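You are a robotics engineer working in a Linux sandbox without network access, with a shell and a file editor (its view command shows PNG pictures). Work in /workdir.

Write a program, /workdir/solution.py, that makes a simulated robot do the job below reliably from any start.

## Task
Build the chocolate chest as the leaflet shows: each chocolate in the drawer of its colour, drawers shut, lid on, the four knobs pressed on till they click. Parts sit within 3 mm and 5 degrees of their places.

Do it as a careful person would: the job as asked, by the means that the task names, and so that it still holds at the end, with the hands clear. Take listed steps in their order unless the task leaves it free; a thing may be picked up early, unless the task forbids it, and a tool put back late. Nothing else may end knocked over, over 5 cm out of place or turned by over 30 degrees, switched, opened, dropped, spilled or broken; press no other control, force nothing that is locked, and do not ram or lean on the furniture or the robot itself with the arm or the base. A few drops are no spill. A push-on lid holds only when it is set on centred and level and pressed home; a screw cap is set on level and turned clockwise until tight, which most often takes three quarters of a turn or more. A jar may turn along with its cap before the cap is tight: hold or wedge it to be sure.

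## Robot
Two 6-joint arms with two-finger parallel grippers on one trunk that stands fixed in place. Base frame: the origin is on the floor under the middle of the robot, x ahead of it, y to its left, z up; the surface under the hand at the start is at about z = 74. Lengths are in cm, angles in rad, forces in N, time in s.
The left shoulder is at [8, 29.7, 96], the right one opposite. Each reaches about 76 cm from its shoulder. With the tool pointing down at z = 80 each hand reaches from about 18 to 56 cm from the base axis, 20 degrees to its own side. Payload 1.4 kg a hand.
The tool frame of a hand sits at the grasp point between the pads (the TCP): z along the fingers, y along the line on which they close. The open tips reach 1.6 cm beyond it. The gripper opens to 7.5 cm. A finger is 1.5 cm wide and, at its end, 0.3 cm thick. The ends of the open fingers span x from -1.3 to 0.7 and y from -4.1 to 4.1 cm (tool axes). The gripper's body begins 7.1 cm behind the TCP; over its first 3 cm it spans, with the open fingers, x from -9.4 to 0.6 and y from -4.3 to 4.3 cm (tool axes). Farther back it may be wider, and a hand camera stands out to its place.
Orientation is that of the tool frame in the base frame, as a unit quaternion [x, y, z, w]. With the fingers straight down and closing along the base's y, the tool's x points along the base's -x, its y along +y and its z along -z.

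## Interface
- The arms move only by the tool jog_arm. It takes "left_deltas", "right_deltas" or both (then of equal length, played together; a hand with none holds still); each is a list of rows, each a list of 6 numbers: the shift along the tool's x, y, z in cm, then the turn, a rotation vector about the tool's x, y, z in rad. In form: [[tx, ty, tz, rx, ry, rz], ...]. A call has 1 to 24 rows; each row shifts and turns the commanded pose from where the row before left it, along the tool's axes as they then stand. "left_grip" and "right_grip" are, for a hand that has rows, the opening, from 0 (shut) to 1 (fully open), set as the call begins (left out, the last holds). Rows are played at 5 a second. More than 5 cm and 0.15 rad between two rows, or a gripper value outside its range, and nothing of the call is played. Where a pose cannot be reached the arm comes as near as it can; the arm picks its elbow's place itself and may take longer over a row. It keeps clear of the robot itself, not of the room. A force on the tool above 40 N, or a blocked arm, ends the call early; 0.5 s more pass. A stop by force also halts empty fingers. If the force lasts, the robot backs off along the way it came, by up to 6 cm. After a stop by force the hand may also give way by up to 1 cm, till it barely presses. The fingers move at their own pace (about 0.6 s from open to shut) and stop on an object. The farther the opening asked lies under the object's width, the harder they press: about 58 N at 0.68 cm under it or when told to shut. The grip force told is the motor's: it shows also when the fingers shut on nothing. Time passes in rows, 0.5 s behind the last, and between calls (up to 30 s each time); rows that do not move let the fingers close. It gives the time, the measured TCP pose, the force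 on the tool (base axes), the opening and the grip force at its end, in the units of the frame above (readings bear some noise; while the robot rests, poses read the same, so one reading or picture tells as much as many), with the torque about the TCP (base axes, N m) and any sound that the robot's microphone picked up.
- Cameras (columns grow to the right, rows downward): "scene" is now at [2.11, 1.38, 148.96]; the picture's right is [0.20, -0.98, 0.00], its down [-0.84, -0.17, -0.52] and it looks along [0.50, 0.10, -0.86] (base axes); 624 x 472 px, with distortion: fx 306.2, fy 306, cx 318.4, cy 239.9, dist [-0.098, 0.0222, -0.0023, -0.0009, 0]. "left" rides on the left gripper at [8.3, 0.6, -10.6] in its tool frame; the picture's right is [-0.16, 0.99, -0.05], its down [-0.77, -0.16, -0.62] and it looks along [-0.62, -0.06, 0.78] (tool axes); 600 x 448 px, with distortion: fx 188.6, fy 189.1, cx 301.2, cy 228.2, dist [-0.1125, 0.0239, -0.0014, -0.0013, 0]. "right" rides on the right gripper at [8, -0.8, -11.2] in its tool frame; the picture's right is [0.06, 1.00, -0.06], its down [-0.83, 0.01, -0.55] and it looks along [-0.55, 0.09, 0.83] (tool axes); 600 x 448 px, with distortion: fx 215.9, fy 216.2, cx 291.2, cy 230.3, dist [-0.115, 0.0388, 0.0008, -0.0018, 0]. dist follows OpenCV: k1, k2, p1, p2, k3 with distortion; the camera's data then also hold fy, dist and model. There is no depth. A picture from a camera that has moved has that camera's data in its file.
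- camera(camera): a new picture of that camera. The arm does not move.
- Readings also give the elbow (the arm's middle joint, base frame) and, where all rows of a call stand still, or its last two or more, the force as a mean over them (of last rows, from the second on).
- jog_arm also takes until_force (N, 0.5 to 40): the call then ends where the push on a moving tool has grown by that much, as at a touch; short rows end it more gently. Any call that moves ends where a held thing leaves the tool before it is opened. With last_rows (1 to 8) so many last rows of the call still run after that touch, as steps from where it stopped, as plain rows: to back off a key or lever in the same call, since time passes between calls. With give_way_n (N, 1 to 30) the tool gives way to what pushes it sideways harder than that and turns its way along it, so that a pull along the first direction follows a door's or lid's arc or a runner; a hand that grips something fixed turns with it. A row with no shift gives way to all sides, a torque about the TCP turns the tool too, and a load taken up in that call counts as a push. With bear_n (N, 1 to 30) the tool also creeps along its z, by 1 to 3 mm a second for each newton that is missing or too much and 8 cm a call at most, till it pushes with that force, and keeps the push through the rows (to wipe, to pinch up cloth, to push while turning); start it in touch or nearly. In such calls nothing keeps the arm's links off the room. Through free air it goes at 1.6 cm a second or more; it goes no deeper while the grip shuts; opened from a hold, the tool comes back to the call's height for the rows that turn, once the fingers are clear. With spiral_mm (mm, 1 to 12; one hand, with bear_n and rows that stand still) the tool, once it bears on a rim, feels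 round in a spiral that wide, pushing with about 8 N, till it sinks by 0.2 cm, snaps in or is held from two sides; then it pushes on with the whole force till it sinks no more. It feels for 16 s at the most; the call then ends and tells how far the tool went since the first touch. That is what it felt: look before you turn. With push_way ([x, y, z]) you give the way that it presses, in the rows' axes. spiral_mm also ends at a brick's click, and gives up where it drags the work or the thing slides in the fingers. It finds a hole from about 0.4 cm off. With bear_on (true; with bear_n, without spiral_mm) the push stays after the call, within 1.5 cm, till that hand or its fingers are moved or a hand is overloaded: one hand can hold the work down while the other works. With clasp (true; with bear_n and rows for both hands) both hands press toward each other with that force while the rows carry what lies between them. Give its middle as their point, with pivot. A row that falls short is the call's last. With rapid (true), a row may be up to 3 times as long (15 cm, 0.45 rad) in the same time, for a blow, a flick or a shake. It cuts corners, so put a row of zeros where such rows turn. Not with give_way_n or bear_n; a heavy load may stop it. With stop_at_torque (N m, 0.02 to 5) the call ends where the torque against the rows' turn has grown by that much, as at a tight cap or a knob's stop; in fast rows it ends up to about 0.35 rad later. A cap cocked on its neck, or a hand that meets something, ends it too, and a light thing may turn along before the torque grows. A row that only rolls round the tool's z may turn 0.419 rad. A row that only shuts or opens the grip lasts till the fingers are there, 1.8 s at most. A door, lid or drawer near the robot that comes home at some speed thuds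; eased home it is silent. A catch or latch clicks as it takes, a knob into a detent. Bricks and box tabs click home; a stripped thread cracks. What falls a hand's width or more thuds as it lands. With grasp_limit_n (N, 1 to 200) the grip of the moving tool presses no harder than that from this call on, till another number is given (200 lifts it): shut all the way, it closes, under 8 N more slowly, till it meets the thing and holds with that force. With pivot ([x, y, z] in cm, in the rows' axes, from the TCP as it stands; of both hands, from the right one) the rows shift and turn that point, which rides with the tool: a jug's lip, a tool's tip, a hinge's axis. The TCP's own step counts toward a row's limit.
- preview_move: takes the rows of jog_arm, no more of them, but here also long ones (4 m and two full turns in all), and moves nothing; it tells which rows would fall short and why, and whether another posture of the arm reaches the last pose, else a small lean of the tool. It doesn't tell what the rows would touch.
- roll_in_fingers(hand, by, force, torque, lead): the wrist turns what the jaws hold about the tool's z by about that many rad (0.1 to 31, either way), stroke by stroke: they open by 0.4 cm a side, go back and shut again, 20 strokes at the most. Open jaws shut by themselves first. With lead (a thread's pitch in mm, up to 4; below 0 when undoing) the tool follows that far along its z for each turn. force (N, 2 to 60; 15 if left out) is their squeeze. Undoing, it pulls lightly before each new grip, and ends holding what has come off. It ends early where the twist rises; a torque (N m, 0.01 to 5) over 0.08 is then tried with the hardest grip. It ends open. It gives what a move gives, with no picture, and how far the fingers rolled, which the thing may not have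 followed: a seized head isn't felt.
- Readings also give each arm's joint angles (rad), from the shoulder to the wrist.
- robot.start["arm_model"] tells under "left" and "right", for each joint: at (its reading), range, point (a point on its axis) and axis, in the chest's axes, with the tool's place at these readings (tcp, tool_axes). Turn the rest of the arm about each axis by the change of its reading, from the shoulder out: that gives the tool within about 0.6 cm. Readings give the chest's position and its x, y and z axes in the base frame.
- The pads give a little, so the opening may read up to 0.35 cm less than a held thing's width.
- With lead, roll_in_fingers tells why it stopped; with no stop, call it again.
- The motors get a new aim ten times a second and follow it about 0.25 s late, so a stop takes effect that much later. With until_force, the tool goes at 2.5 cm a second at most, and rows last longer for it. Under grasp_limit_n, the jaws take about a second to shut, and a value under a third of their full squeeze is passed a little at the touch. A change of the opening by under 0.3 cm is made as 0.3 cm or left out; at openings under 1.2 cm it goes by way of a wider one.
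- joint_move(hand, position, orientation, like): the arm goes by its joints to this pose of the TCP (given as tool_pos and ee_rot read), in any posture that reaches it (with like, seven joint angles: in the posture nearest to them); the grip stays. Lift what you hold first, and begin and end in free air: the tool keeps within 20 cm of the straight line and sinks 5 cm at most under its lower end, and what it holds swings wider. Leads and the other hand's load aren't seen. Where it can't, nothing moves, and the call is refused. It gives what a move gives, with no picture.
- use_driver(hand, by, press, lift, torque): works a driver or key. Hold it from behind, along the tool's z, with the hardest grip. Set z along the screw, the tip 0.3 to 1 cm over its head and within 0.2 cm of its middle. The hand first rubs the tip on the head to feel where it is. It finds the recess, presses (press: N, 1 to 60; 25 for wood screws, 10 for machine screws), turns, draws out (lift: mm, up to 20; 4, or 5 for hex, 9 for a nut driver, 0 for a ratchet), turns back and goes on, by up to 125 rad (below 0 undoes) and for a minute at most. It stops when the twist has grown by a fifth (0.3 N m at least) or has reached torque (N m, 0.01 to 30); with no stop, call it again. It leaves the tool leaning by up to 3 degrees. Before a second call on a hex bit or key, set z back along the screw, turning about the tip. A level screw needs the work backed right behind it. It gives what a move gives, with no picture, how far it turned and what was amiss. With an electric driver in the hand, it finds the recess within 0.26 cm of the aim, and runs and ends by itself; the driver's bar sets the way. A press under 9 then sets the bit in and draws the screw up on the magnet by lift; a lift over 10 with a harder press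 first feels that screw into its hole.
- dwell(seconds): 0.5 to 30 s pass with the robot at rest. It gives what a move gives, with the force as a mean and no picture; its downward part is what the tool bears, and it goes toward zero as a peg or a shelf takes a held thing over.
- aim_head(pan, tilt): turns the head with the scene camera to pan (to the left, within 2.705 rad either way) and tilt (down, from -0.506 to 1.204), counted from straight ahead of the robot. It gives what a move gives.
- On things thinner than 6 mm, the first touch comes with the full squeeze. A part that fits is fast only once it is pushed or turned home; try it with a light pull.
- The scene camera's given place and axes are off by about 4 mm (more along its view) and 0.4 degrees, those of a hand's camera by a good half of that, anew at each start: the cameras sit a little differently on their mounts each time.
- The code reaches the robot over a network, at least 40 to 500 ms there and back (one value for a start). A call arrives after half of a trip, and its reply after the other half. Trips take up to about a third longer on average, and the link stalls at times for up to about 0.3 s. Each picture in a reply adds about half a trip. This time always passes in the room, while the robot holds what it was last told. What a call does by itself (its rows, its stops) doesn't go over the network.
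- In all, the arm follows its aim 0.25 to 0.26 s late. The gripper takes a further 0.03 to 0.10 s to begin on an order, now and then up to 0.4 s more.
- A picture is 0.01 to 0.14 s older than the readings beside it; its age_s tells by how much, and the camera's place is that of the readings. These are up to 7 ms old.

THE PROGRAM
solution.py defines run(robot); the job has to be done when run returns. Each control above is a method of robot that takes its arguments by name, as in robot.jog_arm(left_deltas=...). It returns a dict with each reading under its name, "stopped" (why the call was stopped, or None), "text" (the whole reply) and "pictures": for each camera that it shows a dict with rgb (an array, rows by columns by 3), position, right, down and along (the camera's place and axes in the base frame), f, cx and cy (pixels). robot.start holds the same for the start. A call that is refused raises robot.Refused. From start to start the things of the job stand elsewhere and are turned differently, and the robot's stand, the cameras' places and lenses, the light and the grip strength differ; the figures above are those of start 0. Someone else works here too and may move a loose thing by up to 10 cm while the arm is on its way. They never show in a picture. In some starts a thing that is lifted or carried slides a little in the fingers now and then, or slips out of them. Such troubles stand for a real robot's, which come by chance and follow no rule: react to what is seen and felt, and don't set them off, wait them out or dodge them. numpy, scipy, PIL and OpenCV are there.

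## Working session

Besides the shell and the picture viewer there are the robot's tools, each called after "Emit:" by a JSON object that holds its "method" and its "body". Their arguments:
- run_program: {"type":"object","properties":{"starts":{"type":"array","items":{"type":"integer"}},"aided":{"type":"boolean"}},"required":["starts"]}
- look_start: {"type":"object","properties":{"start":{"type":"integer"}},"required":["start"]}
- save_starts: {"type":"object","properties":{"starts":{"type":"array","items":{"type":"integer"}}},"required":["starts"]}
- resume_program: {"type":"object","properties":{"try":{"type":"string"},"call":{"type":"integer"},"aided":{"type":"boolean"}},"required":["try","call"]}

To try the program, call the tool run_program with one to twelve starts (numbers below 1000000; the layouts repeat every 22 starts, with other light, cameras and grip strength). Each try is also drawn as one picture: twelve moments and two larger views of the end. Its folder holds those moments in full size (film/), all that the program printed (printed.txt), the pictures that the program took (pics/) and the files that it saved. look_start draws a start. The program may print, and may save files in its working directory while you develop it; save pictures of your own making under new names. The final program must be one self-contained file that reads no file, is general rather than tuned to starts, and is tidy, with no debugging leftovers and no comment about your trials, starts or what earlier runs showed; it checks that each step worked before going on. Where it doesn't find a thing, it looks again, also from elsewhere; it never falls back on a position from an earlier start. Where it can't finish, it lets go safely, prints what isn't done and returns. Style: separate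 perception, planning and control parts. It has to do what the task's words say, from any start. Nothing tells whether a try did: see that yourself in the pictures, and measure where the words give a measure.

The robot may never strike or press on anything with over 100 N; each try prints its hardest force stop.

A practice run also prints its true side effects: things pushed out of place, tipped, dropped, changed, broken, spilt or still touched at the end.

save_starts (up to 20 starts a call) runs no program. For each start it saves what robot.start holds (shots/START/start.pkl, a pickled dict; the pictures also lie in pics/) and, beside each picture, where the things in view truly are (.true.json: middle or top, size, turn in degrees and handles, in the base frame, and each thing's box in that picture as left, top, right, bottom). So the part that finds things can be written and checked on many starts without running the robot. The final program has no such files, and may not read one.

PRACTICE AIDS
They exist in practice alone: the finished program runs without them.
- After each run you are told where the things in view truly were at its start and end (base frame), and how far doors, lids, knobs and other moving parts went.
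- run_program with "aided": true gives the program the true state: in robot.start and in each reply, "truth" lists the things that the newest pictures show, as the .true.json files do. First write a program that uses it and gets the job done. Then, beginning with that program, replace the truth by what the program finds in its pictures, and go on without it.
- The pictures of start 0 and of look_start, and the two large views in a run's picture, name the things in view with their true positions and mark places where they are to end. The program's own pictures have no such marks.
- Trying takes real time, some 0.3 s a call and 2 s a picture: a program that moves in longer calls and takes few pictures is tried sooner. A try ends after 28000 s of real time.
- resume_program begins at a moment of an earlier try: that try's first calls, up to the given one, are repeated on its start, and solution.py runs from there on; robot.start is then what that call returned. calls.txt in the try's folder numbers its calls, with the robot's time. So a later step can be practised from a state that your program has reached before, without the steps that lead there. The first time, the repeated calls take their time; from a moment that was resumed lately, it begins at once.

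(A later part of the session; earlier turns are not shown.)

```bash
cd /workdir && cat src/h_planning.py src/i_ways.py
```

```text
# =============================================================================
# Planning 1: room for the arms
# =============================================================================

MOUNTING_BOARD = (Shape([box("black", (-20, 16.8), (-52, 52), (70, 84.8))] + [
    box("black", (-2, 12), (y - 6, y + 6), (84, 101)) for y in (-30, 30)], 3.0), np.eye(4), 1)
PARKED = {hand: inverse(hand, pose((20, 48 * side, 97), tool_axes(rad(50) * side, rad(5))))
          for hand, side in zip(HANDS, (1, -1))}
FULLY_OPEN = 7.5


def gap_between(a, b, limit):
    """The distance between two bodies, up to `limit`; below 0 where they overlap."""
    for (first, T, scale), (second, U, size) in ((a, b), (b, a)):
        points = apply(inv(U) @ T, first.skin * scale) / size
        reach = max(limit, 0) / size
        points = points[((points > second.low - reach) & (points < second.high + reach)).all(axis=1)]
        if len(points):
            depth = second.planes[..., :3] @ points.T + second.planes[..., 3:]
            limit = min(limit, depth.max(axis=1).min() * size)
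    return limit


class Room:
    """What one arm has to keep clear of. `moved` gives other poses for parts, or None for gone."""

    def __init__(self, belief, hand, moved=None, with_other_arm=True):
        self.belief, self.hand = belief, hand
        poses = {part: belief.pose(part) for part in belief.located()}
        for part, T in (moved or {}).items():
            for kin in belief.family(part):
                poses[kin] = None if T is None else T @ inv(belief.pose(part)) @ belief.pose(kin)
        self.bodies = [(part.shape, T, belief.scale) for part, T in poses.items() if T is not None]
        self.bodies += [MOUNTING_BOARD] + belief.robot_bodies(other(hand)) * with_other_arm
        self.middles = np.array([apply(T, shape.middle * k) for shape, T, k in self.bodies])
        self.radii = np.array([shape.radius * k for shape, _, k in self.bodies])

    def around(self, body, limit, table=True):
        shape, T, scale = body
        if table:
            limit = min(limit, (shape.skin @ T[2, :3]).min() * scale + T[2, 3] - self.belief.table)
        apart = norm(self.middles - apply(T, shape.middle * scale), axis=1) - self.radii
        for index in np.nonzero(apart < shape.radius * scale + limit)[0]:
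            limit = gap_between(body, self.bodies[index], limit)
        return limit

    def clearance(self, q, gap, load=(), limit=1.5):
        """Room round the arm at motor angles q; camera and links need more than the fingers."""
        bodies = self.belief.robot_bodies(self.hand, q, gap)
        carried = [((shape, bodies[0][1] @ local, self.belief.scale), 0) for shape, local in load]
        for body, extra in [(bodies[0], 0), (bodies[1], 0.2), (bodies[-1], 0)] + carried:
            limit = self.around(body, limit + extra) - extra
            if limit < 0:
                break
        return limit

    def raised(self, q, height):
        """A posture with the tool higher up, leaning ahead if the arm is too short otherwise."""
        T = forward(self.hand, q)
        for lean in (0, 0.15, 0.3, 0.5):
            R = rot_exp(-lean * rot_z(q[0])[:, 1]) @ T[:3, :3]
            higher = inverse(self.hand, pose(T[:3, 3] + Z * height, R), 0.02)
            if higher is not None and higher[2] > -1.1:
                return higher
        return q - np.eye(6)[1] * height / 40

    def route(self, start, goal, gap, load=()):
        """Postures to pass through, by straight moves of the joints."""
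        ends = [self.clearance(q, gap, load) for q in (start, goal)]
        tools = [forward(self.hand, q) for q in (start, goal)]
        best, best_excess = None, -np.inf
        for level in (None, 8, 12, 16, 21, 27):
            way = [start, goal]
            if level:
                way[1:1] = [self.raised(q, max(self.belief.table + level - T[2, 3], 0))
                            for q, T in zip(way, tools)]
            excess = np.inf
            for a, b in zip(way, way[1:]):
                for q in np.linspace(a, b, int(abs(b - a) @ JOINT_LEVERS / 2.5) + 2)[1:]:
                    place = forward(self.hand, q)[:3, 3]
                    needed = min(1.4, *(end - 0.15 + 0.12 * norm(place - T[:3, 3])
                                        for end, T in zip(ends, tools)))
                    excess = min(excess, self.clearance(q, gap, load) - needed)
                    if excess < best_excess:
                        break
            if excess >= 0:
                return way[1:]
            if excess > best_excess:
                best, best_excess = way[1:], excess
        return best


JOINT_LEVERS = np.array([45, 35, 30, 20, 15, 8])


def posture_cost(q):
    """Grows toward the joints' limits, a stretched elbow and a wrist bent far aside."""
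    return (max(0, 0.3 - joint_room(q)) * 6 + max(0, -0.7 - q[2]) * 4
            + max(0, abs(q[4]) - 0.7) * 3 + 0.1 * abs(q[5]))


def posture(belief, hand, T, margin=0.05):
    q = belief.motors_for(hand, T, margin)
    return q if q is not None and q[2] > -1.2 + margin and abs(q[4]) < 1.3 else None


# =============================================================================
# Planning 2: grasps, and ways to get a part from one grasp to another
# =============================================================================

PAD_POINT = np.array([-0.1, PAD_MIDDLE, 0.85])


def pinches(style, points, closing, width, spare, pitches, cost=0.0, leans=(0,)):
    """Grasps that close along `closing` on each point, from above or pitched about that axis.

    A lean tips the pads out of true as they close, for more reach; the part then follows them.
    """
    for point, side, pitch, lean in itertools.product(points, (1, -1), pitches, leans):
        heading = math.atan2(-side * closing[0], side * closing[1])
        yield SimpleNamespace(style=style, point=np.array(point, float), width=width, spare=spare,
                              axes=tool_axes(heading, rad(pitch)), heading=heading, pitch=pitch,
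                              lean=rot_exp(np.cross(Z, closing) * rad(lean)),
                              cost=cost + 0.25 * abs(lean) + 0.03 * lean ** 2)


@lru_cache(maxsize=None)
def grasps_of(kind):
    slopes = (-25, 0, 15, 30, 42)
    if kind == "carcass":
        sides = [(x, y, 7.9) for x in (-6.31, 6.31) for y in (-1.2, 1.0)]
        return [*pinches("wall", sides, X, 0.32, 2.5, slopes, 0.3),
                *pinches("wall", [(x, 3.66, 7.9) for x in (-3, 0, 3)], Y, 0.32, 2.5, slopes),
                *pinches("wall", [(x, 0, 8.95) for x in (-6.31, 6.31)], X, 0.32, 2.0, slopes, 2.3),
                *pinches("wall", [(0, 3.66, 8.95)], Y, 0.32, 2.0, slopes, 2.0)]
    if kind == "divider":
        return [*pinches("faces", [(0, y, 2.7) for y in (-2.3, -1.2, 0, 1.2, 2.3)], X, 0.28, 2.0,
                         (20, 30, 42), leans=(0, -4, 4, -8, 8, -11, 11, -14, 14))]
    if kind == "drawer":
        return [*pinches("sides", [(0, y, 1.7) for y in (-2.5, 0, 2.5)], X, 5.33, 2.0, slopes + (36,)),
                *pinches("wall", [(x, 0, 2.3) for x in (-2.56, 2.56)], X, 0.2, 2.0, slopes, 0.7),
                *pinches("wall", [(0, 3.28, 2.3)], Y, 0.2, 2.0, slopes, 0.7)]
    if kind == "shelf":
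        return [*pinches("middle", [(0, y, 2.4) for y in (-1.2, 0, 1.2)], X, 0.72, 2.5, slopes),
                *pinches("wall", [(x, 0, 2.4) for x in (-5.97, 5.97)], X, 0.2, 2.0, slopes, 1.0),
                *pinches("ends", [(0, 0, 2.4)], Y, 6.42, 2.0, slopes, 1.5)]
    point, width, spare, slopes = {"lid": ((0, 0, 2.15), 4.0, 3.0, (0, 15, 30, 42)),
                                   "chocolate": ((0, 0, 1.55), 2.72, 1.8, (0, 10, 20, 30, 42)),
                                   "knob": ((0, 0, 1.2), 1.7, 1.8, (-42, 0, 20, 35, 45))}[kind]
    return [grasp for turn in np.arange(12) * math.pi / 12
            for grasp in pinches("round", [point], rot_z(turn) @ X, width, spare, slopes)]


def tool_in_part(grasp, scale):
    axes = grasp.lean @ grasp.axes
    return pose(grasp.point * scale - axes @ PAD_POINT, axes)


def settled(grasp):
    return SimpleNamespace(**{**vars(grasp), "lean": np.eye(3), "cost": 0.0})


def opening_for(grasp, scale, spare=None):
    return min(grasp.width * scale + (spare or grasp.spare), FULLY_OPEN)


def backed_off(T, distance, way=None):
    return shifted(T, unit(Z - T[:3, 2] if way is None else way) * distance)


def grasp_cost(room, grasp, T, margin, spare=None, way=None):
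    """How awkward a grasp is with the part at T; None if it cannot be made.

    The jaws stand `spare` wider than the part, and the hand comes and goes along `way`.
    """
    belief = room.belief
    tool = T @ tool_in_part(grasp, belief.scale)
    at, before = (posture(belief, room.hand, U, margin) for U in (tool, backed_off(tool, 3, way)))
    if at is None or before is None:
        return None
    opening = opening_for(grasp, belief.scale, spare)
    if room.clearance(at, opening, limit=0.3) < 0.05:
        return None
    aside = room.around(belief.robot_bodies(room.hand, at, opening)[0], 0.6, table=False)
    above = room.clearance(before, opening, limit=0.6)
    if above < 0.1:
        return None
    return grasp.cost + max(posture_cost(at), posture_cost(before)) + 3 * (0.6 - min(aside, above))


def free_spots(belief, part, table, keep_out):
    """Places on the table with room for the part, spread apart, the roomiest first."""
    spots = np.mgrid[24:53:2, -30:50:2].reshape(2, -1).T.astype(float)
    crowd = np.vstack([apply(belief.pose(p), p.shape.skin[::7] * belief.scale)[:, :2]
                       for p in belief.located() if p.root() is not part] + [keep_out])
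    size = norm((part.shape.high - part.shape.low)[:2]) * belief.scale / 2
    room = np.minimum(norm(spots[:, None] - crowd, axis=2).min(axis=1),
                      [inside(table, spot) - 3 for spot in spots]) - size
    merit = np.minimum(room, 6) - 0.08 * norm(spots - (36, 12), axis=1)
    chosen = []
    for index in np.argsort(-merit):
        if room[index] > 1.2 and all(norm(spots[index] - spot) > 8 for spot, _ in chosen):
            chosen.append((spots[index], 0.3 * max(0, 5 - room[index])))
    return chosen[:7]


def plan_transfer(belief, part, hands, end_cost, stations, avoid=()):
    """The cheapest way to a grasp that `end_cost(hand, grasp)` accepts.

    The part may be set down at `stations` (pose, cost) on the way. Gives the first leg as
    (hand, grasp, station pose or None if that grasp is the last), or None.
    """
    options = [(hand, grasp) for hand in hands for grasp in grasps_of(part.kind)]
    places = [(belief.pose(part), 0.0)] + list(stations)
    ending = np.array([np.inf if (c := end_cost(hand, settled(grasp))) is None else c
                       for hand, grasp in options])
    costs = np.full((len(places), len(options)), np.inf)
    checked, rooms = set(), {}

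    def estimate(place):
        for k, (hand, grasp) in enumerate(options):
            q = posture(belief, hand, places[place][0] @ tool_in_part(grasp, belief.scale))
            if q is not None:
                costs[place, k] = grasp.cost + posture_cost(q)

    def check(place, k):
        hand, grasp = options[k]
        if (place, hand) not in rooms:
            rooms[place, hand] = Room(belief, hand, {part: places[place][0]}, False)
        cost = grasp_cost(rooms[place, hand], grasp, places[place][0], 0.14 if place else 0.05)
        failures = sum(h == hand and g is grasp for h, g in avoid)
        costs[place, k] = np.inf if cost is None else cost + 1.5 * failures
        checked.add((place, k))

    def cheapest():
        tolls = np.array([np.inf] + [4 + toll for _, toll in stations])[:, None]
        held, history = [costs[0]], []
        for _ in range(3):
            down = held[-1] + costs + tolls
            up = down.min(axis=1, keepdims=True) + costs
            history.append((down.argmin(axis=1), up.argmin(axis=0)))
            held.append(up.min(axis=0))
        total = np.array(held) + ending
        stops, k = np.unravel_index(total.argmin(), total.shape)
        steps = []
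        for brought_by, taken_at in history[:stops][::-1]:
            place = taken_at[k]
            steps[:0] = [(place, brought_by[place]), (place, k)]
            k = brought_by[place]
        return total.min(), [(0, k)] + steps

    for batch in ([0], range(1, len(places))):
        for place in batch:
            estimate(place)
        total, steps = cheapest()
        while total < np.inf and not checked.issuperset(steps):
            for step in set(steps) - checked:
                check(*step)
            total, steps = cheapest()
        if total < 4 + ending.min():
            break
    if total == np.inf:
        return None
    return *options[steps[0][1]], places[steps[1][0]][0] if len(steps) > 1 else None


def plan_view(belief, hand, target, distance, unlike=(), room_needed=3.0, along=None):
    """A posture from which the hand's camera sees a point, if wanted roughly along a line."""
    room, mount = Room(belief, hand), belief.mounts[hand]
    azimuth = math.atan2(*(target - ARM_BASE[hand])[1::-1])
    choices = []
    for turn, pitch, slant in itertools.product(range(-100, 101, 25), (-20, 0, 20, 40, 55), (8, 22)):
        R = tool_axes(azimuth + rad(turn), rad(pitch))
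        sight = R @ rot_y(-rad(slant)) @ Z
        q = posture(belief, hand, pose(target - sight * distance - R @ mount[:3, 3], R), 0.1)
        if q is not None and sight[2] < -0.45:
            sameness = sum(math.exp(-norm(q[3:] - seen[3:]) ** 2 / 0.6) for seen in unlike)
            askew = 0 if along is None else 1 - abs(sight @ along)
            choices.append((posture_cost(q) + 0.2 * norm(q - belief.arms[hand].q) + 3 * sameness
                            + 5 * askew, q, sight))
    for _, q, sight in sorted(choices, key=lambda choice: choice[0]):
        line = target - np.outer(np.arange(4, distance - 4, 0.25), sight)
        hidden = any((moved_planes(s.planes, T, k) @ np.c_[line, np.ones(len(line))].T).max(axis=1).min() < 0
                     for s, T, k in room.bodies if norm(apply(T, s.middle * k) - target) > 2)
        if not hidden and room.clearance(q, FULLY_OPEN, limit=room_needed + 0.1) > room_needed:
            return q
    return None


def work_zone(home, scale):
    """Points that cover the ground needed under and in front of the chest."""
    spots = np.mgrid[-9:9.1:1.5, -14:6.1:1, 0:1].reshape(3, -1).T
    return apply(home, spots * scale)[:, :2]


def in_the_way(belief, carcass, home):
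    zone = work_zone(home, belief.scale)
    return [part for part in belief.located() if part is not carcass and part.parent is None and norm(
        apply(belief.pose(part), part.shape.skin[::7] * belief.scale)[:, None, :2] - zone, axis=2).min() < 1]


def plan_home(belief, carcass, table):
    """Where to build: within reach of both hands, the open front toward the left shoulder."""
    choices = []
    for reach, bearing in itertools.product((45, 46.5, 48), np.radians(range(-48, -22, 3))):
        spot = ARM_BASE["left"] * (1, 1, 0) + rot_z(bearing)[:, 0] * reach + Z * belief.table
        home = pose(spot, rot_z(bearing - QUARTER))
        camera_x = apply(home, (3.1, -25, 0))[0]
        cost = (sum(9 if part.kind == "stand" else 1 for part in in_the_way(belief, carcass, home))
                + 0.1 * abs(reach - 45) + 0.3 * max(0, norm((spot - ARM_BASE["right"])[:2]) - 46)
                + 2 * max(0, 20.5 - camera_x)
                + max(0, 3 - min(inside(table, corner) for corner in apply(home, carcass.shape.boxes[0]))))
        choices.append((cost, home))
    return min(choices, key=lambda choice: choice[0])[1]


# =============================================================================
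# Planning 3: the way of each part into its seat
# =============================================================================

def stage(y, z, tilt, tolerance, free=False):
    """A pose short of the seat, with the far edge `tilt` degrees down; `free` if nothing touches."""
    return SimpleNamespace(offset=pose((0, y, z), rot_x(-rad(tilt))), free=free,
                           tolerance=np.array(tolerance))


def way_in(points, stages, hands, spare, retreat=None):
    return SimpleNamespace(points=np.array(points, float), stages=stages, hands=hands, spare=spare,
                           retreat=retreat)


def foot(x, y):
    return [(-x, y, 0), (x, y, 0), (-x, -y, 0), (x, -y, 0)]


WAYS_IN = {
    "divider": way_in([(0, 3.2, 0), (0, 3.2, 3.4), (0, -3.2, 0)], [
        stage(-6.0, 5.5, 5, 1.0),
        stage(-0.3, 4.1, 5, [(0.03, 0.13, 0.15), (0.07, 0.2, 0.3), (0.1, 0.3, 0.3)], free=True),
        stage(-0.3, 2.9, 5, (0.15, 0.3, 0.4)),
        stage(-0.25, 0.6, 5, (0.12, 0.25, 0.25)),
        stage(0.1, 0.5, 2, (0.15, 0.45, 0.35)),
        stage(0.1, -0.2, 0, (0.15, 0.3, 0.38))], ("left",), 1.2),
    "drawer": way_in(foot(2.6, 3.3), [
        stage(-8.3, 1.0, 0, 1.0),
        stage(-7.3, 0.35, 0, [(0.045, 0.2, 0.15)] * 2 + [(0.08, 0.2, 0.2)] * 2, free=True),
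        stage(-5.8, 0.25, 0, (0.15, 0.45, 0.3)),
        stage(-2.6, 0.05, 0, (0.2, 0.5, 0.3))], ("left",), 1.2),
    "shelf": way_in(foot(6.0, 3.2), [
        stage(-1.0, 7.0, 6, 1.0),
        stage(-0.35, 5.55, 6, [(0.04, 0.15, 0.15)] * 2 + [(0.06, 0.2, 0.2)] * 2, free=True),
        stage(-0.35, 4.4, 6, (0.15, 0.3, 0.3)),
        stage(0.15, 4.35, 4, (0.15, 0.3, 0.3)),
        stage(0.15, 3.2, 0, (0.2, 0.35, 0.45)),
        stage(0.0, -0.2, 0, (0.2, 0.3, 0.38))], ("left",), 1.5),
    "lid": way_in(foot(6.6, 3.8), [
        stage(0, 3.0, 0, 1.0),
        stage(0, 1.3, 0, (0.07, 0.08, 0.16), free=True),
        stage(0, -0.25, 0, (0.3, 0.3, 0.45))], HANDS, 2.0),
    "chocolate": way_in([(0, 0, 0)], [
        stage(-0.3, 4.2, 0, 1.0),
        stage(0, 3.4, 0, (0.12, 0.15, 0.4), free=True),
        stage(0, 1.2, 0, (0.07, 0.08, 0.2), free=True),
        stage(0, 0.3, 0, (0.15, 0.15, 0.25))], HANDS, 0.45, Z),
}


def seatings(kind):
    """The ways (turn, cost) in which a part may be held while it goes into its seat."""
    if kind == "chocolate":
        return [(pose(Z * 1.3 * abs(rad(lean)), rot_z(rad(yaw)) @ rot_x(rad(lean))), 0.05 * abs(lean))
                for lean in (0, -6, 6, -11, 11) for yaw in range(0, 360, 15)]
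    return [(np.eye(4), 0.0)] + [(HALF_TURN, 0.0)] * (kind != "drawer")


def plan_seating(belief, part, seat):
    """A function that gives the cost and the turn of the best seating for a hand and a grasp."""
    way, known = WAYS_IN[part.kind], {}
    rooms = {hand: Room(belief, hand, {part: None}, False) for hand in way.hands}
    first, last = (seat @ belief.scaled(way.stages[k].offset) for k in (0, -1))

    def cost_of(hand, grasp, turn):
        if posture(belief, hand, first @ turn @ tool_in_part(grasp, belief.scale)) is None:
            return None
        return grasp_cost(rooms[hand], grasp, last @ turn, 0.15, way.spare, way.retreat)

    def best(hand, grasp):
        even = pose(R=rot_z(-grasp.heading * part.is_round))
        key = hand, *(even @ tool_in_part(grasp, 1)).round(3).ravel()
        if key not in known:
            choices = [(cost + toll + 0.8 * (1 + ((turn @ even)[:3, :3] @ grasp.axes)[0, 1]), turn)
                       for turn, toll in seatings(part.kind) * (hand in way.hands)
                       if (cost := cost_of(hand, grasp, turn @ even)) is not None]
            known[key] = min(choices, key=lambda choice: choice[0], default=(None, np.eye(4)))
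        return known[key][0], known[key][1] @ even

    return best
```

```bash
cd /workdir && cat src/j_control.py src/k_skills.py
```

```text
# =============================================================================
# Control: soft joints with friction, steered by their readings and by sight
# =============================================================================

FRICTION = np.array([4, 1, 6, 6, 6, 5]) / 1000
SHOULDER_FRICTION_BY_LOAD = 0.0014
STOP_SCATTER = np.array([1.0, 1.5, 2.0, 2.0, 2.2, 2.0]) / 1000
RUN_UP = np.array([0, 12, -13, 14, 12, 12]) / 1000
JOINT_SETS = np.array(list(itertools.product((0.0, 1.0), repeat=6)))


def gauge(tool, points, axes, tolerance):
    """The matrix that turns a shift and turn of the tool into errors of points that it carries.

    The errors are taken along `axes`, in units of `tolerance` (for all, by axis or by point).
    """
    return np.vstack([np.c_[axes.T, -axes.T @ skew(point - tool[:3, 3])] / allowed[:, None]
                      for point, allowed in zip(points, np.broadcast_to(tolerance, points.shape))]
                     + [np.eye(6)[3:] / 0.06])


def tool_gauge(tool, tolerance):
    return gauge(tool, apply(tool, [(0, -2, 1), (0, 2, 1), (-1, 0, -1)]), np.eye(3), tolerance)


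class Arm:
    """One arm. It keeps the commanded pose, and learns how far each joint stops short of it."""

    def __init__(self, robot, belief, hand):
        self.robot, self.belief, self.hand = robot, belief, hand
        self.reply, self.sounds = robot.start, []
        self.aim, self.opening = self.q, belief.arms[hand].gap
        self.bias, self.friction, self.way = np.zeros(6), FRICTION.copy(), np.zeros(6)
        self.restate()

    @property
    def q(self):
        return self.belief.arms[self.hand].q

    @property
    def gap(self):
        return self.belief.arms[self.hand].gap

    @property
    def tool(self):
        return self.belief.pose(self.hand)

    @property
    def force(self):
        return np.array(self.reply.get(self.hand + "_mean force", self.reply[self.hand + "_ft_force"]))

    def held(self):
        return [part for part in self.belief.located() if part.root().parent == self.hand]

    def take_in(self, reply):
        self.reply = reply
        self.belief.read(reply)

    def restate(self):
        """Set the commanded pose outright, so that program and robot agree on it."""
        T = forward(self.hand, np.clip(self.aim, JOINT_LOW + 0.01, JOINT_HIGH - 0.01))
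        try:
            self.take_in(self.robot.joint_move(
                hand=self.hand, position=T[:3, 3].tolist(),
                orientation=Rotation.from_matrix(T[:3, :3]).as_quat().tolist()))
        except self.robot.Refused:
            self.aim = self.q

    def relax(self):
        """Drop what is left of the last command, and with it any push."""
        self.aim = self.q
        self.restate()

    def send(self, aims, opening=None, **options):
        """Play motor aims as rows; False if the robot stopped early."""
        if opening is not None:
            self.opening = opening
            options[self.hand + "_grip"] = float(np.clip(opening / FULLY_OPEN, 0, 1))
        for first in range(0, len(aims), 24):
            batch = aims[first:first + 24]
            poses = [forward(self.hand, q) for q in [self.aim, *batch]]
            rows = [untwist(inv(a) @ b).tolist() for a, b in zip(poses, poses[1:])]
            self.take_in(self.robot.jog_arm(**{self.hand + "_deltas": rows}, **options))
            self.aim = batch[-1]
            if self.reply["stopped"]:
                self.relax()
                return False
        pressed = abs(self.aim - self.q) > 0.003
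        self.belief.arms[self.hand].play[pressed] = np.sign(self.aim - self.q)[pressed]
        return True

    def steps(self, start, goal, step):
        """Even steps of the joints, each within `step` cm and the turn that a row allows."""
        for count in itertools.count(int(abs(goal - start).max() / 0.14) + 1):
            aims = np.linspace(start, goal, count + 1)
            poses = [forward(self.hand, q) for q in aims]
            if (np.array([separation(a, b) for a, b in zip(poses, poses[1:])]) < (step, 0.13)).all():
                return list(aims[1:])

    def sweep(self, postures, opening=None, step=3.2):
        """Pass through postures; if the robot stops on the way, go on more slowly."""
        for posture_ in postures:
            for slower in (1, 2, 3):
                aims = self.steps(self.aim, posture_, step / slower)
                last = posture_ is postures[-1]
                if last:
                    aims[-1:] = [posture_ + ([self.aim, *aims][-2] - posture_) * k for k in (0.3, 0, 0)]
                if self.send(aims, opening):
                    break
            else:
                return False
        return self.arrived()

    def arrived(self):
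        """The robot holds back from its own body without a word; the readings tell."""
        there = abs(self.aim - self.q).max() < 0.06
        if not there:
            self.relax()
        return there

    def travel(self, q, opening=None):
        if abs(q - self.q).max() > 0.3:
            self.restate()
        held, back = self.held(), inv(self.tool)
        room = Room(self.belief, self.hand, dict.fromkeys(held))
        load = [(part.shape, back @ self.belief.pose(part)) for part in held]
        return self.sweep(room.route(self.q, q, max(self.gap, opening or 0), load), opening)

    def shut(self, squeeze):
        return self.send([self.aim], 0, grasp_limit_n=squeeze)

    def open(self, opening):
        return self.send([self.aim], min(opening, FULLY_OPEN))

    def motors(self, T):
        """Motor angles that truly bring the tool to T, with all known errors taken out."""
        q = self.belief.motors_for(self.hand, T, -0.02)
        if q is None:
            return None
        return q + self.belief[self.hand, "offset"] - self.belief.joint_error(self.hand, q)

    def lead(self, way):
        """How far the aim of each joint must be ahead of it to move it that way."""
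        load = abs(gravity_torques(self.hand, self.q)) * np.eye(6)[1]
        return self.bias + way * (self.friction + SHOULDER_FRICTION_BY_LOAD * load)

    def follow(self, moves, **options):
        """Turn the joints by each row of `moves` in turn, leading them by friction and play."""
        belief, play = self.belief, self.belief.arms[self.hand].play
        way, furthest, aims = np.zeros(6), np.zeros(6), []
        for move in moves:
            turning = abs(move - furthest) > np.where(way == 0, 1e-5, 0.002)
            way = np.where(turning, np.sign(move - furthest), way)
            furthest = np.where((move - furthest) * way > 0, move, furthest)
            slack = -belief[self.hand, "play"] * (way - play) * abs(way)
            aims += self.steps(aims[-1] if aims else self.aim, self.q + move + slack + self.lead(way), 4.5)
        self.way = way
        return self.send(aims + aims[-1:], **options)

    def glide(self, poses, step=0.6, care=None, **options):
        """Move the tool along straight lines.

        `care` is a gauge of the errors that matter. Joints whose move would add more scatter
        than it removes error stay where they are.
        """
        path = [U for a, b in zip([self.tool, *poses], poses) for U in straight(a, b, step, 0.1)]
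        targets = [self.motors(T) for T in [self.tool, *path]]
        if any(q is None for q in targets):
            return False
        moves = np.array(targets[1:]) - targets[0]
        active, wanted = self.choose_joints(moves, care)
        moves += np.outer(np.linspace(0, 1, len(moves) + 1)[1:], wanted - moves[-1])
        return self.follow(moves * active, **options)

    def nudge(self, T, care):
        """A small move. Most joints would stick and then jump, so they take a run-up."""
        start, goal = self.motors(self.tool), self.motors(T)
        if start is None or goal is None:
            return False
        active, wanted = self.choose_joints(np.array([goal - start]), care)
        return self.follow([wanted - RUN_UP * active * k for k in (1, 1, 0.5, 0)])

    def choose_joints(self, moves, care):
        J = (tool_gauge(self.tool, 0.1) if care is None else care) @ jacobian(
            self.hand, self.q + moves[-1] + self.belief[self.hand, "offset"])
        needed, choices = abs(moves).max(axis=0) > 0.02, []
        for active in JOINT_SETS[(JOINT_SETS >= needed).all(axis=1)]:
            wanted = moves[-1] * active
            wanted += np.linalg.solve((J * active).T @ (J * active) + np.eye(6) * 300,
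                                      (J * active).T @ J @ (moves[-1] - wanted))
            miss = np.sum((J @ (wanted - moves[-1])) ** 2) + np.sum((J * active * STOP_SCATTER) ** 2)
            choices.append((miss + 1e3 * (not active.any()), active, wanted))
        return min(choices, key=lambda choice: choice[0])[1:]

    def learn_friction(self, start):
        """After a move through free air: see how far the joints have stopped short."""
        error = (self.aim - self.q - self.lead(self.way)).clip(-0.012, 0.012) * abs(self.way)
        error *= (abs(self.q - start) > 0.0012) | (error * self.way > 0) | (RUN_UP != 0)
        self.bias = (self.bias + 0.4 * error).clip(-0.015, 0.015)
        self.friction = (self.friction + 0.15 * error * self.way).clip(FRICTION - 0.004, 0.015)

    def miss(self, T, care):
        """The largest error by a gauge, between the tool and T."""
        tool = self.tool
        return abs(care @ np.r_[T[:3, 3] - tool[:3, 3], rot_log(T[:3, :3] @ tool[:3, :3].T)]).max()

    def trim(self, T, care, tries=4):
        """Correct by the readings till the tool is at T, as the gauge has it."""
        for _ in range(tries):
            start, near = self.q, separation(self.tool, T)[0] < 0.8
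            if self.miss(T, care) < 1 or not (
                    (self.nudge(T, care) if near else self.glide([T], 1.0)) and self.arrived()):
                break
            self.learn_friction(start)
        return self.miss(T, care) < 1


# =============================================================================
# Skills: looking, picking up and setting down
# =============================================================================

SQUEEZE = {"chocolate": 1.5, "sides": 6.0, "ends": 1.0, "faces": 6.0}
OVERVIEW = dict(pan=0.25, tilt=0.95)


class Trouble(Exception):
    """A step did not work out; it may be tried again."""


class Worker:
    def __init__(self, robot):
        self.robot, self.belief = robot, Belief(robot.start)
        self.lenses = {hand: Lens(robot.start["pictures"][hand]) for hand in HANDS}
        self.arms = {hand: Arm(robot, self.belief, hand) for hand in HANDS}
        add = self.belief.add_part
        self.carcass, self.lid, self.shelf = add("carcass"), add("lid"), add("shelf")
        self.drawers = {flavour: add("drawer", flavour) for flavour in FLAVOURS}
        self.divider, self.stand = add("divider"), add("stand")
        self.chocolates = {flavour: add("chocolate", flavour) for flavour in FLAVOURS}
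        self.knobs = [add("knob") for _ in BAYS]
        self.table, self.home, self.calibrated, self.failed_grasps = None, None, set(), []

    # Looking

    def view(self, camera):
        shot = self.robot.camera(camera=camera)["pictures"][camera]
        if camera not in self.lenses:
            self.lenses[camera] = Lens(shot)
        return View(self.belief, camera, self.lenses[camera], shot)

    def look(self, arm, *focus):
        view = self.view(arm.hand)
        track(view, focus)
        return view

    def search(self, view):
        """Look in a view for all parts whose place is not known."""
        for part in self.belief.parts:
            if part.located or part is self.stand:
                continue
            if part is self.divider and not self.stand.located:
                if find(view, part, self.table, height=STAND_FLOOR):
                    self.place_stand()
            else:
                find(view, part, self.table)

    def place_stand(self):
        T = self.divider.local
        self.belief.put(self.stand, None, pose(T[:3, 3] * (1, 1, 0), rot_z(yaw_of(T))), np.zeros(6))

    def survey(self):
        view = self.view("scene")
        if self.table is None:
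            self.table = table_outline(view)
        loose = [part for part in self.belief.located() if part.parent is None]
        track(view, loose)
        for part in loose:
            if view.denies(part) and view.fits[part].shown > 0.8:
                part.located = False
        self.search(view)
        return view

    def locate(self, part):
        """Look for a part till it is found: from the head, then from the hands."""
        if part.located:
            return
        self.park()
        self.survey()
        for x, y in ((55, 10), (55, 35), (35, 45), (30, 15), (35, -15), (55, -15)):
            if part.located:
                return
            arm = self.use("left" if y > 0 else "right")
            q = plan_view(self.belief, arm.hand, np.array([x, y, self.belief.table]), 28)
            if q is not None and arm.travel(q):
                self.search(self.look(arm))
        if not part.located:
            raise Trouble(f"the {part.name} is not to be seen")

    def park(self, hands=HANDS):
        for hand in hands:
            if abs(self.arms[hand].q - PARKED[hand]).max() > 0.1:
                self.arms[hand].travel(PARKED[hand])

    def use(self, hand):
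        self.park([other(hand)])
        if hand not in self.calibrated:
            self.calibrated.add(hand)
            self.calibrate(self.arms[hand])
        return self.arms[hand]

    def calibrate(self, arm):
        """Look at the large parts from unlike postures, which shows the arm's own errors."""
        belief, seen = self.belief, []
        track_fingers(self.view(arm.hand))
        targets = sorted((part for part in belief.located() if part.shape.radius > 4), key=lambda part: (
            norm(belief.pose(part)[:2, 3] - (42, ARM_BASE[arm.hand][1] / 2)) - 4 * part.shape.radius))
        for distance, room_needed in ((30, 7), (26, 5), (22, 3.5), (20, 3), (20, 3)):
            for part in targets:
                middle = apply(belief.pose(part), Z * part.shape.high[2] * 0.8)
                q = plan_view(belief, arm.hand, middle, distance, seen, room_needed)
                if q is not None:
                    seen.append(q)
                    arm.travel(q, FULLY_OPEN)
                    track_fingers(self.look(arm))
                    break

    def inspect(self, part, distance=18, along=None, unlike=()):
        """A close look at a part, with the nearer hand."""
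        middle = apply(self.belief.pose(part), part.shape.middle)
        arm = self.use("left" if middle[1] > -8 else "right")
        q = plan_view(self.belief, arm.hand, middle, distance, unlike, 1.5, along)
        if q is not None:
            arm.travel(q, FULLY_OPEN)
        return self.look(arm, part)

    # Handling

    def pick(self, part, hand, grasp):
        belief, arm = self.belief, self.use(hand)
        planned, opening = belief.pose(part), opening_for(grasp, belief.scale)
        for distance in (7, 2.5):
            target = belief.pose(part) @ tool_in_part(grasp, belief.scale)
            q = posture(belief, hand, backed_off(target, distance), 0.01)
            if q is None:
                continue
            arm.travel(q, opening)
            if self.look(arm, part).denies(part):
                part.located = False
                raise Trouble(f"the {part.name} is not where it was")
            if (np.array(separation(planned, belief.pose(part))) > (1.5, 0.25)).any():
                raise Trouble(f"the {part.name} lies otherwise than planned for")
        if part is self.divider and part.local[2, 3] > STAND_FLOOR / 2 and part.parent is None:
            self.place_stand()
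        target = belief.pose(part) @ tool_in_part(grasp, belief.scale)
        if separation(arm.tool, target)[0] > 5 or not (
                arm.trim(target, tool_gauge(target, 0.15)) or arm.trim(target, tool_gauge(target, 0.35))):
            self.failed_grasps.append((hand, grasp))
            raise Trouble(f"the hand does not get to the {part.name}")
        arm.shut(SQUEEZE.get(part.kind, SQUEEZE.get(grasp.style, 200)))
        self.take_hold(arm, part, grasp)
        self.lift(arm, planned[:3, :3] @ grasp.lean @ planned[2, :3])
        self.check_hold(arm, part, self.look(arm, part))

    def lift(self, arm, up):
        """Raise the hand; if the part sticks, pull harder by aiming higher."""
        start = arm.tool
        for height in (2.5, 3.5, 4.5, 6.0):
            reachable = [T for k in (1, 0.7, 0.4) if arm.motors(T := shifted(start, up * height * k)) is not None]
            arm.glide(reachable[:1] or [start])
            if arm.tool[2, 3] > start[2, 3] + 1.0:
                break

    def take_hold(self, arm, part, grasp):
        """The pads centre the part and lay its faces flat against them."""
        belief = self.belief
        belief.attach(part, arm.hand)
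        belief.loosen(part, (0.06, 0.3, 0.06, 0.08, 0.02, 0.08))
        lever, closing = part.local[:3, :3] @ grasp.point * belief.scale, part.local[:3, :3] @ grasp.axes[:, 1]
        J = np.array([[*Y, *np.cross(lever, Y)], [0, 0, 0, *X], [0, 0, 0, *Z]])
        error = np.r_[PAD_MIDDLE - part.local[1, 3] - lever[1], np.cross(closing, Y)[::2]]
        flat = 0.025 if grasp.style in ("round", "ends") else 0.005
        information = np.diag(np.array([0.04, flat, flat]) ** -2)
        belief.update(belief.columns(part, J), information, information @ error)
        arm.grasp = settled(grasp)

    def check_hold(self, arm, part, view):
        least = 0.5 if part is self.lid else 0.45 * arm.grasp.width * self.belief.scale
        if arm.gap < least:
            part.located, part.parent = False, None
            raise Trouble(f"the {part.name} is not in the hand")
        if view.denies(part) and not track_part(view, part, 1.5):
            raise Trouble(f"the {part.name} has shifted in the hand")

    def let_go(self, arm, part, parent, local, spare=None, way=None):
        self.belief.put(part, parent, local, (ON_TABLE if parent is None else ANY_WAY) * 0.12)
        arm.open(arm.gap + (spare or arm.grasp.spare))
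        for distance in (3, 2):
            if arm.glide([backed_off(arm.tool, distance, way)], step=1.0):
                break

    def set_down(self, arm, part, T):
        belief = self.belief
        for height in (2.0, 1.2, 0.6):
            q = posture(belief, arm.hand, shifted(T, Z * height) @ inv(part.local), 0.01)
            if q is not None:
                arm.travel(q)
                break
        self.check_hold(arm, part, self.look(arm, part))
        above = shifted(T, Z * 0.4) @ inv(part.local)
        arm.trim(above, gauge(above, apply(T, part.shape.boxes[0]), np.eye(3), (0.3, 0.3, 0.12)))
        arm.glide([shifted(above, -Z * 0.5)], step=0.3)
        now = belief.pose(part)
        self.let_go(arm, part, None, pose((*now[:2, 3], T[2, 3] - belief.table),
                                          rot_z(yaw_of(now @ inv(T))) @ T[:3, :3]))
        if self.look(arm, part).denies(part):
            part.located = False

    def stations(self, part):
        belief = self.belief
        if part is self.divider:
            return []
        zone = work_zone(self.home, belief.scale)[:0 if part is self.carcass else None]
        yaws = np.arange(12) * math.pi / 6
        return [(pose((*spot, belief.table), rot_z(yaw)), cost)
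                for spot, cost in free_spots(belief, part, self.table, zone) for yaw in yaws]

    def put_aside(self, arm, part):
        """Set a held part down in a free place, if there is one within reach."""
        for T, _ in self.stations(part):
            if grasp_cost(Room(self.belief, arm.hand, {part: T}, False), arm.grasp, T, 0.1) is not None:
                return self.set_down(arm, part, T)

    def fetch(self, part, end_cost):
        """Get a part into a hand with a grasp that `end_cost` accepts; gives the arm."""
        if part.located and part.parent in HANDS:
            arm = self.arms[part.parent]
            if end_cost(arm.hand, arm.grasp) is None:
                raise Trouble(f"the {part.name} is held the wrong way")
            return self.use(arm.hand)
        for _ in range(5):
            self.locate(part)
            if part.kind == "drawer" and part.facing < FACING_SURE:
                self.inspect(part, along=self.belief.pose(part)[:3, 1])
            hands = [hand for hand in HANDS if not self.arms[hand].held()]
            leg = plan_transfer(self.belief, part, hands, end_cost, self.stations(part), self.failed_grasps)
            if leg is None:
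                raise Trouble(f"no way to grasp the {part.name}")
            hand, grasp, station = leg
            self.pick(part, hand, grasp)
            if station is None:
                return self.arms[hand]
            self.set_down(self.arms[hand], part, station)
        raise Trouble(f"the {part.name} does not come to hand")

    def move(self, part, places):
        """Move a part over the table to one of some places (pose, cost)."""
        rooms = {(hand, i): Room(self.belief, hand, {part: T}, False)
                 for hand in HANDS for i, (T, _) in enumerate(places)}

        def best_place(hand, grasp):
            for i, (T, toll) in enumerate(places):
                cost = grasp_cost(rooms[hand, i], grasp, T, 0.1)
                if cost is not None:
                    return cost + toll, T
            return None, None

        arm = self.fetch(part, lambda hand, grasp: best_place(hand, grasp)[0])
        self.set_down(arm, part, best_place(arm.hand, arm.grasp)[1])
```

```bash
cd /workdir && cat src/l_fitting.py src/m_job.py; cat dev/hooks.py dev/x3.py; cat tools/build.sh tools/lg.sh tools/sub.py
```

```text
# =============================================================================
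# Skills 2: fitting parts into the chest
# =============================================================================

class Fitter(Worker):
    def place_on(self, parent, local):
        return self.belief.pose(parent) @ self.belief.scaled(local)

    def watch(self, arm, part):
        view = self.look(arm, part, self.carcass)
        if part.parent == arm.hand:
            self.check_hold(arm, part, view)
        if view.denies(self.carcass) and not track_part(view, self.carcass, 2.0):
            raise Trouble("the chest is not where it was")
        return view

    def look_from_side(self, arm, plate):
        """A hand sees a plate that it holds only edge on, so the other hand looks at its face."""
        helper, T = self.arms[other(arm.hand)], self.belief.pose(plate)
        q = plan_view(self.belief, helper.hand, T[:3, 3] + Z, 29, along=T[:3, 0])
        if q is not None and helper.travel(q, FULLY_OPEN):
            self.belief.loosen(plate, freedom(plate) * 0.3)
            self.look(helper, plate, self.carcass)
        self.park([helper.hand])

    def steer(self, arm, part, parent, local, points, step):
        """Move, look and correct till points of the held part are where `local` puts them."""
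        def goal():
            place = self.place_on(parent, local)
            tool = place @ inv(part.local)
            return tool, gauge(tool, apply(place, points * self.belief.scale),
                               self.belief.pose(parent)[:3, :3], step.tolerance)

        chest = self.belief.pose(self.carcass)
        for _ in range(4 if step.free else 2):
            tool, care = goal()
            if step.free:
                arm.trim(tool, care * 1.2)
            else:
                arm.glide([tool], step=0.35, care=care)
            self.watch(arm, part)
            if arm.miss(*goal()) < 1:
                return True
            if separation(chest, self.belief.pose(self.carcass))[0] > 0.35:
                return False
        return step.free and arm.miss(*goal()) < 2.5

    def insert(self, part, parent, seat):
        """Fetch a part and guide it into its seat; where it catches, draw back and aim anew."""
        belief, way = self.belief, WAYS_IN[part.kind]
        seating = plan_seating(belief, part, self.place_on(parent, seat))
        arm = self.fetch(part, lambda hand, grasp: seating(hand, grasp)[0])
        turn = seating(arm.hand, arm.grasp)[1]
        points = apply(inv(turn), way.points)

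        def tool_at(step):
            return self.place_on(parent, seat @ step.offset @ turn) @ inv(part.local)

        q = posture(belief, arm.hand, tool_at(way.stages[0]), 0.0)
        if q is None or not arm.travel(q):
            raise Trouble(f"the seat of the {part.name} is out of reach")
        for aside in (0, 0.04, -0.04, 0.08, -0.08):
            self.watch(arm, part)
            if part is self.divider:
                self.look_from_side(arm, part)
            if all(self.steer(arm, part, parent, shifted(seat, X * aside) @ step.offset @ turn, points, step)
                   for step in way.stages[1:]):
                break
            arm.glide([tool_at(step) for step in way.stages[1::-1]])
        else:
            raise Trouble(f"the {part.name} does not go in")
        short = inv(self.place_on(parent, seat)) @ belief.pose(part)
        rest = pose(short[:3, 3] * (0, part.kind == "drawer", 0), rot_z(yaw_of(turn)))
        self.let_go(arm, part, parent, belief.scaled(seat) @ rest, way.spare, way.retreat)
        self.watch(arm, part)
        return arm

    def shut_drawer(self, drawer, bay):
        """Push on the front with both fingertips, one on either side of the peg."""
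        belief, arm = self.belief, self.use("left")
        pusher = pose(PEG[:3, 3] * belief.scale, tool_axes(QUARTER, rad(44))) @ pose((0.6, 0, -FINGER_TIP))
        q = posture(belief, "left", belief.pose(drawer) @ shifted(pusher, -1.2 * Y), 0.0)
        if q is None or not arm.travel(q):
            raise Trouble(f"the {drawer.name} is out of reach")
        arm.open(2.0)
        for beyond in (0.15, 0.3, 0.45):
            tool = self.place_on(self.carcass, bay) @ shifted(pusher, beyond * Y)
            arm.glide([tool], step=0.35, care=tool_gauge(tool, 0.3))
            belief.put(drawer, self.carcass, belief.scaled(bay), (0.04, 0.3, 0.01, 0.005, 0.005, 0.01))
            arm.glide([self.place_on(self.carcass, bay) @ shifted(pusher, (0, -1.5, 3.0))], step=1.0)
            if self.watch(arm, drawer).confirms(drawer) and drawer.local[1, 3] > bay[1, 3] - 0.15:
                return
            arm.glide([belief.pose(drawer) @ shifted(pusher, -1.2 * Y)], step=1.0)
        raise Trouble(f"the {drawer.name} does not shut")


# =============================================================================
# The job
# =============================================================================

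class Builder(Fitter):
    def prepare(self):
        for hand in HANDS:
            self.arms[hand].sweep([PARKED[hand]])
        self.robot.aim_head(**OVERVIEW)
        votes = read_leaflet(self.survey())
        self.order = max(votes, key=votes.get)
        for hand in HANDS:
            self.use(hand)

    def make_room(self):
        """Have the chest stand at its building place, with nothing else near its front."""
        belief, chest = self.belief, self.carcass
        self.locate(chest)
        if self.home is None:
            self.home = plan_home(belief, chest, self.table)
        self.home[2, 3] = belief.table
        astray = (np.array(separation(belief.pose(chest), self.home)) > (2.5, 0.2)).any()
        astray &= self.lid.parent is not chest
        for part in in_the_way(belief, chest, self.home if astray else belief.pose(chest)):
            self.move(part, self.stations(part))
        if astray:
            self.move(chest, [(self.home, 0)])

    def steps(self):
        """What the leaflet shows, in its order: each part, what it goes on, and its seat there."""
        chest, rows = self.carcass, []
        for bays in ((1, 0), (3, 2)):
            drawers = [(self.drawers[self.order[bay]], chest, BAYS[bay]) for bay in bays]
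            rows.append(drawers + [(self.chocolates[d.flavour], d, CUP) for d, _, _ in drawers])
        return [(self.divider, chest, SEATS["divider"]), *rows[0], (self.shelf, chest, SEATS["shelf"]),
                *rows[1], (self.lid, chest, SEATS["lid"])]

    def fit(self, part, parent, seat):
        self.make_room()
        if part.parent is not parent or not part.located:
            self.insert(part, parent, seat)
        if part.kind == "drawer":
            self.shut_drawer(part, seat)

    def recover(self):
        """Empty the hands and see anew where everything is."""
        for arm in self.arms.values():
            for part in arm.held():
                if part.parent == arm.hand:
                    self.put_aside(arm, part)
        self.park()
        self.survey()

    def persist(self, part, parent, seat, tries=6):
        for attempt in range(tries):
            try:
                if attempt:
                    self.recover()
                return self.fit(part, parent, seat)
            except Trouble as trouble:
                print(f"{trouble}; trying again")
        raise Trouble(f"the {part.name} could not be fitted")

import pickle,os,time,sys,traceback
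class Spy:
    def __init__(s,robot):s.r=robot;s.start=robot.start;s.Refused=robot.Refused;s.n=0;s.clock=robot.start.get('clock',0);s.truth=None
    def __getattr__(s,k):
        if k.startswith('__'):raise AttributeError(k)
        def f(**kw):
            s.n+=1
            try:r=getattr(s.r,k)(**kw)
            except s.Refused as e:log('REFUSED',k,e);raise
            s.clock=r.get('clock',s.clock);s.truth=r.get('truth',s.truth)
            if k=='camera':s.sum=int(np.asarray(r['pictures'][kw['camera']]['rgb']).sum(dtype='i8'))
            if r.get('stopped'):log('STOP',r['stopped'][:150])
            extra=[l for l in r['text'].split('\n') if l and not l.startswith(('clock','left','right','chest','head'))]
            if extra and k!='camera' and not r.get('stopped'):log('TEXT',' | '.join(extra)[:260])
            return r
        return f
SPY=None
def log(*a):
    with open('log.txt','a') as f:print('[%d %.0fs]'%(SPY.n,SPY.clock),*[round(float(x),2) if isinstance(x,(float,np.floating)) else x for x in a],file=f)
def mm(T):return (untwist(T)*([10]*3+[57.3]*3)).round(1)
_track=track
def track(view,focus=(),**kw):
    B=view.belief;C0=view.camera()[0];before={p:p.local.copy() for p in focus}
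    _track(view,focus,**kw)
    if view.name!='scene':
        log('look',view.name[0],mm(inv(C0)@view.camera()[0]),sum(f.good for f in view.fits.values()),*['| %s %s'%(p.name,'%d %.2f %.2f %.2f %s'%(f.good,f.support,f.fill,f.shown,mm(inv(before[p])@p.local)) if (f:=view.fits.get(p)) else 'unseen') for p in focus])
    os.makedirs('ov',exist_ok=True)
    placed=view.bodies()
    pickle.dump((view.name,view.lens.gain,view.told,inv(view.camera()[0])@pose(Z*(B.table+MAT)),B.arms[view.name].gap if view.name!='scene' else 0,
        [((k.kind,k.flavour) if isinstance(k,Part) else k,T,s,view.confirms(k),k in view.fits,k in focus) for k,(sh,T,s) in placed.items() if isinstance(k,Part) or k==view.name],SPY.sum),open('ov/%03d.pkl'%SPY.n,'wb'))
def wrap_method(cls,name,pre=None,post=None):
    f=getattr(cls,name)
    def g(s,*a,**k):
        if pre:pre(s,*a,**k)
        r=f(s,*a,**k)
        if post:post(s,r,*a,**k)
        return r
    g.__name__=name;setattr(cls,name,g)
wrap_method(Worker,'pick',lambda s,p,h,g:log('PICK',p.name,h,g.style,g.point,g.pitch,round(57.3*norm(rot_log(g.lean))),'at',s.belief.pose(p)[:2,3].round(),round(math.degrees(yaw_of(s.belief.pose(p))))))
wrap_method(Worker,'take_hold',lambda s,a,p,g:log('gap',a.gap,'of',g.width*s.belief.scale,a.reply[a.hand+'_grasp_force'],'force',a.force))
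wrap_method(Worker,'set_down',lambda s,a,p,T:log('SETDOWN',p.name,T[:2,3].round(),round(math.degrees(yaw_of(T)))))
wrap_method(Worker,'survey',None,lambda s,r:log('SURVEY missing',[p.name for p in s.belief.parts if not p.located]))
def _steer(s,r,arm,p,par,local,pts,step):
    pl=s.place_on(par,local);R=s.belief.pose(par)[:3,:3];k=s.belief.scale
    e=(apply(s.belief.pose(p),pts*k)-apply(pl,pts*k))@R*10
    log('STEER',p.name,step.offset[1:3,3],r,e[0].round(1),e[-1].round(1),'F',arm.force.round())
wrap_method(Fitter,'steer',None,_steer)
wrap_method(Fitter,'insert',None,lambda s,r,p,par,seat:log('INSERTED',p.name,mm(inv(s.belief.scaled(seat))@p.local)))
wrap_method(Fitter,'shut_drawer',None,lambda s,r,p,seat:log('SHUT',p.name,mm(inv(s.belief.scaled(seat))@p.local)))
wrap_method(Arm,'relax',lambda s:log('RELAX',s.hand,((s.aim-s.q)*1000).round()))
def _glide(s,r,poses,*a,**k):
    q=s.motors(poses[-1])
    log('  glide',s.hand[0],r,'left',mm(inv(poses[-1])@s.tool),'aim-q',((s.aim-s.q)*1000).round().astype(int),'way',getattr(s,'way',np.zeros(6)).astype(int),'dq',None if q is None else ((q-s.q)*1000).round().astype(int),'q2 %.2f'%s.q[2])
wrap_method(Arm,'glide',None,_glide)
wrap_method(Arm,'nudge',None,lambda s,r,T,c:_glide(s,'nudge',[T]))
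_print=print
def print(*a,**k):
    if 'file' not in k:log('PRINT',*a)
    _print(*a,**k)
def checkpoint(job,name):
    for a in job.arms.values():a.robot=None
    job.robot=None;job.arms['left'].robot=SPY;job.arms['left'].send([job.arms['left'].aim]);job.arms['left'].robot=None
    class P(pickle.Pickler):
        def persistent_id(s,o):
            return o.__name__ if isinstance(o,type) and globals().get(o.__name__) is o and o.__module__==Part.__module__ else None
    f='/workdir/ck/%.1f_%.2f.pkl'%(SPY.clock,job.arms['left'].reply['left_tool_pos'][0]);P(open(f,'wb')).dump((job,name,SPY.n))
    job.robot=SPY
    for a in job.arms.values():a.robot=SPY
    log('CHECKPOINT',name);_print('ck%s:%d'%(name,SPY.n),end=' ')
def restore(robot):
    import glob
    class U(pickle.Unpickler):
        def persistent_load(s,n):return globals()[n]
    key=lambda f:(lambda c,x:abs(c-robot.start['clock'])+5*abs(x-robot.start['left_tool_pos'][0]))(*map(float,os.path.basename(f)[:-4].split('_')))
    f=min(sorted(glob.glob('/workdir/ck/*.pkl'),key=os.path.getmtime)[::-1],key=key);job,name,SPY.n=U(open(f,'rb')).load();log('RESTORED',f,name,key(f))
    job.robot=SPY
    for a in job.arms.values():a.robot=SPY
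    for p in job.belief.parts:p.shape=shape_of(p.kind,p.flavour)
    return job,name
def run(robot):
    global SPY
    SPY=Spy(robot);t0=time.process_time()
    job,name=restore(robot) if robot.start.get('clock',0)>1 else (Builder(SPY),None)
    try:experiment(job,name)
    except Exception:
        log(traceback.format_exc());_print(traceback.format_exc()[-700:])
    _print('cpu %.0f calls %d'%(time.process_time()-t0,SPY.n))
def experiment(job,name):
    if name is None:
        job.prepare();log(job.order,job.belief.scale,job.belief.table)
    for n,step in list(enumerate(job.steps()))[int(name)+1 if name else 0:]:
        try:job.persist(*step,tries=3)
        except Trouble as t:print(t);return
        checkpoint(job,str(n))
#!/bin/sh
cd /workdir; mkdir -p ck
if [ -n "$1" ]; then (echo 'import os;os.environ["OPENBLAS_NUM_THREADS"]="1"'; cat src/*.py dev/aid.py dev/hooks.py dev/$1.py) > solution.py; else cat src/*.py > solution.py; fi
python3 -m py_compile solution.py && wc -l solution.py
#!/bin/bash
# lg.sh RUN from to [g]
f=$(ls -d /workdir/runs/$1* | head -1)/log.txt
awk -v a=$2 -v b=$3 '{n=substr($1,2)+0} n>=a&&n<=b' $f | if [ "$4" = g ]; then cat; elif [ "$4" = s ]; then grep -v ' glide \| look '; else grep -v ' glide '; fi | sed -E 's/ [0-9]+s\]/]/; s/-0\.( |\])/0\1/g; s/([0-9])\.( |\])/\1\2/g; s/  */ /g; s/\[ /[/g; s/ \]/]/g; s/chocolate/choc/g' | cut -c1-200
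def sub(f,a,b,n=1):
    import glob
    f=glob.glob('/workdir/src/%s*'%f)[0] if '/' not in f else f
    s=open(f).read();assert a in s,(f,a[:80]);open(f,'w').write(s.replace(a,b) if n==0 else s.replace(a,b,n))
def between(f,a,b,new):
    import glob
    f=glob.glob('/workdir/src/%s*'%f)[0] if '/' not in f else f
    s=open(f).read();i=s.index(a);j=s.index(b,i+1) if b else len(s);open(f,'w').write(s[:i]+new+s[j:])
```

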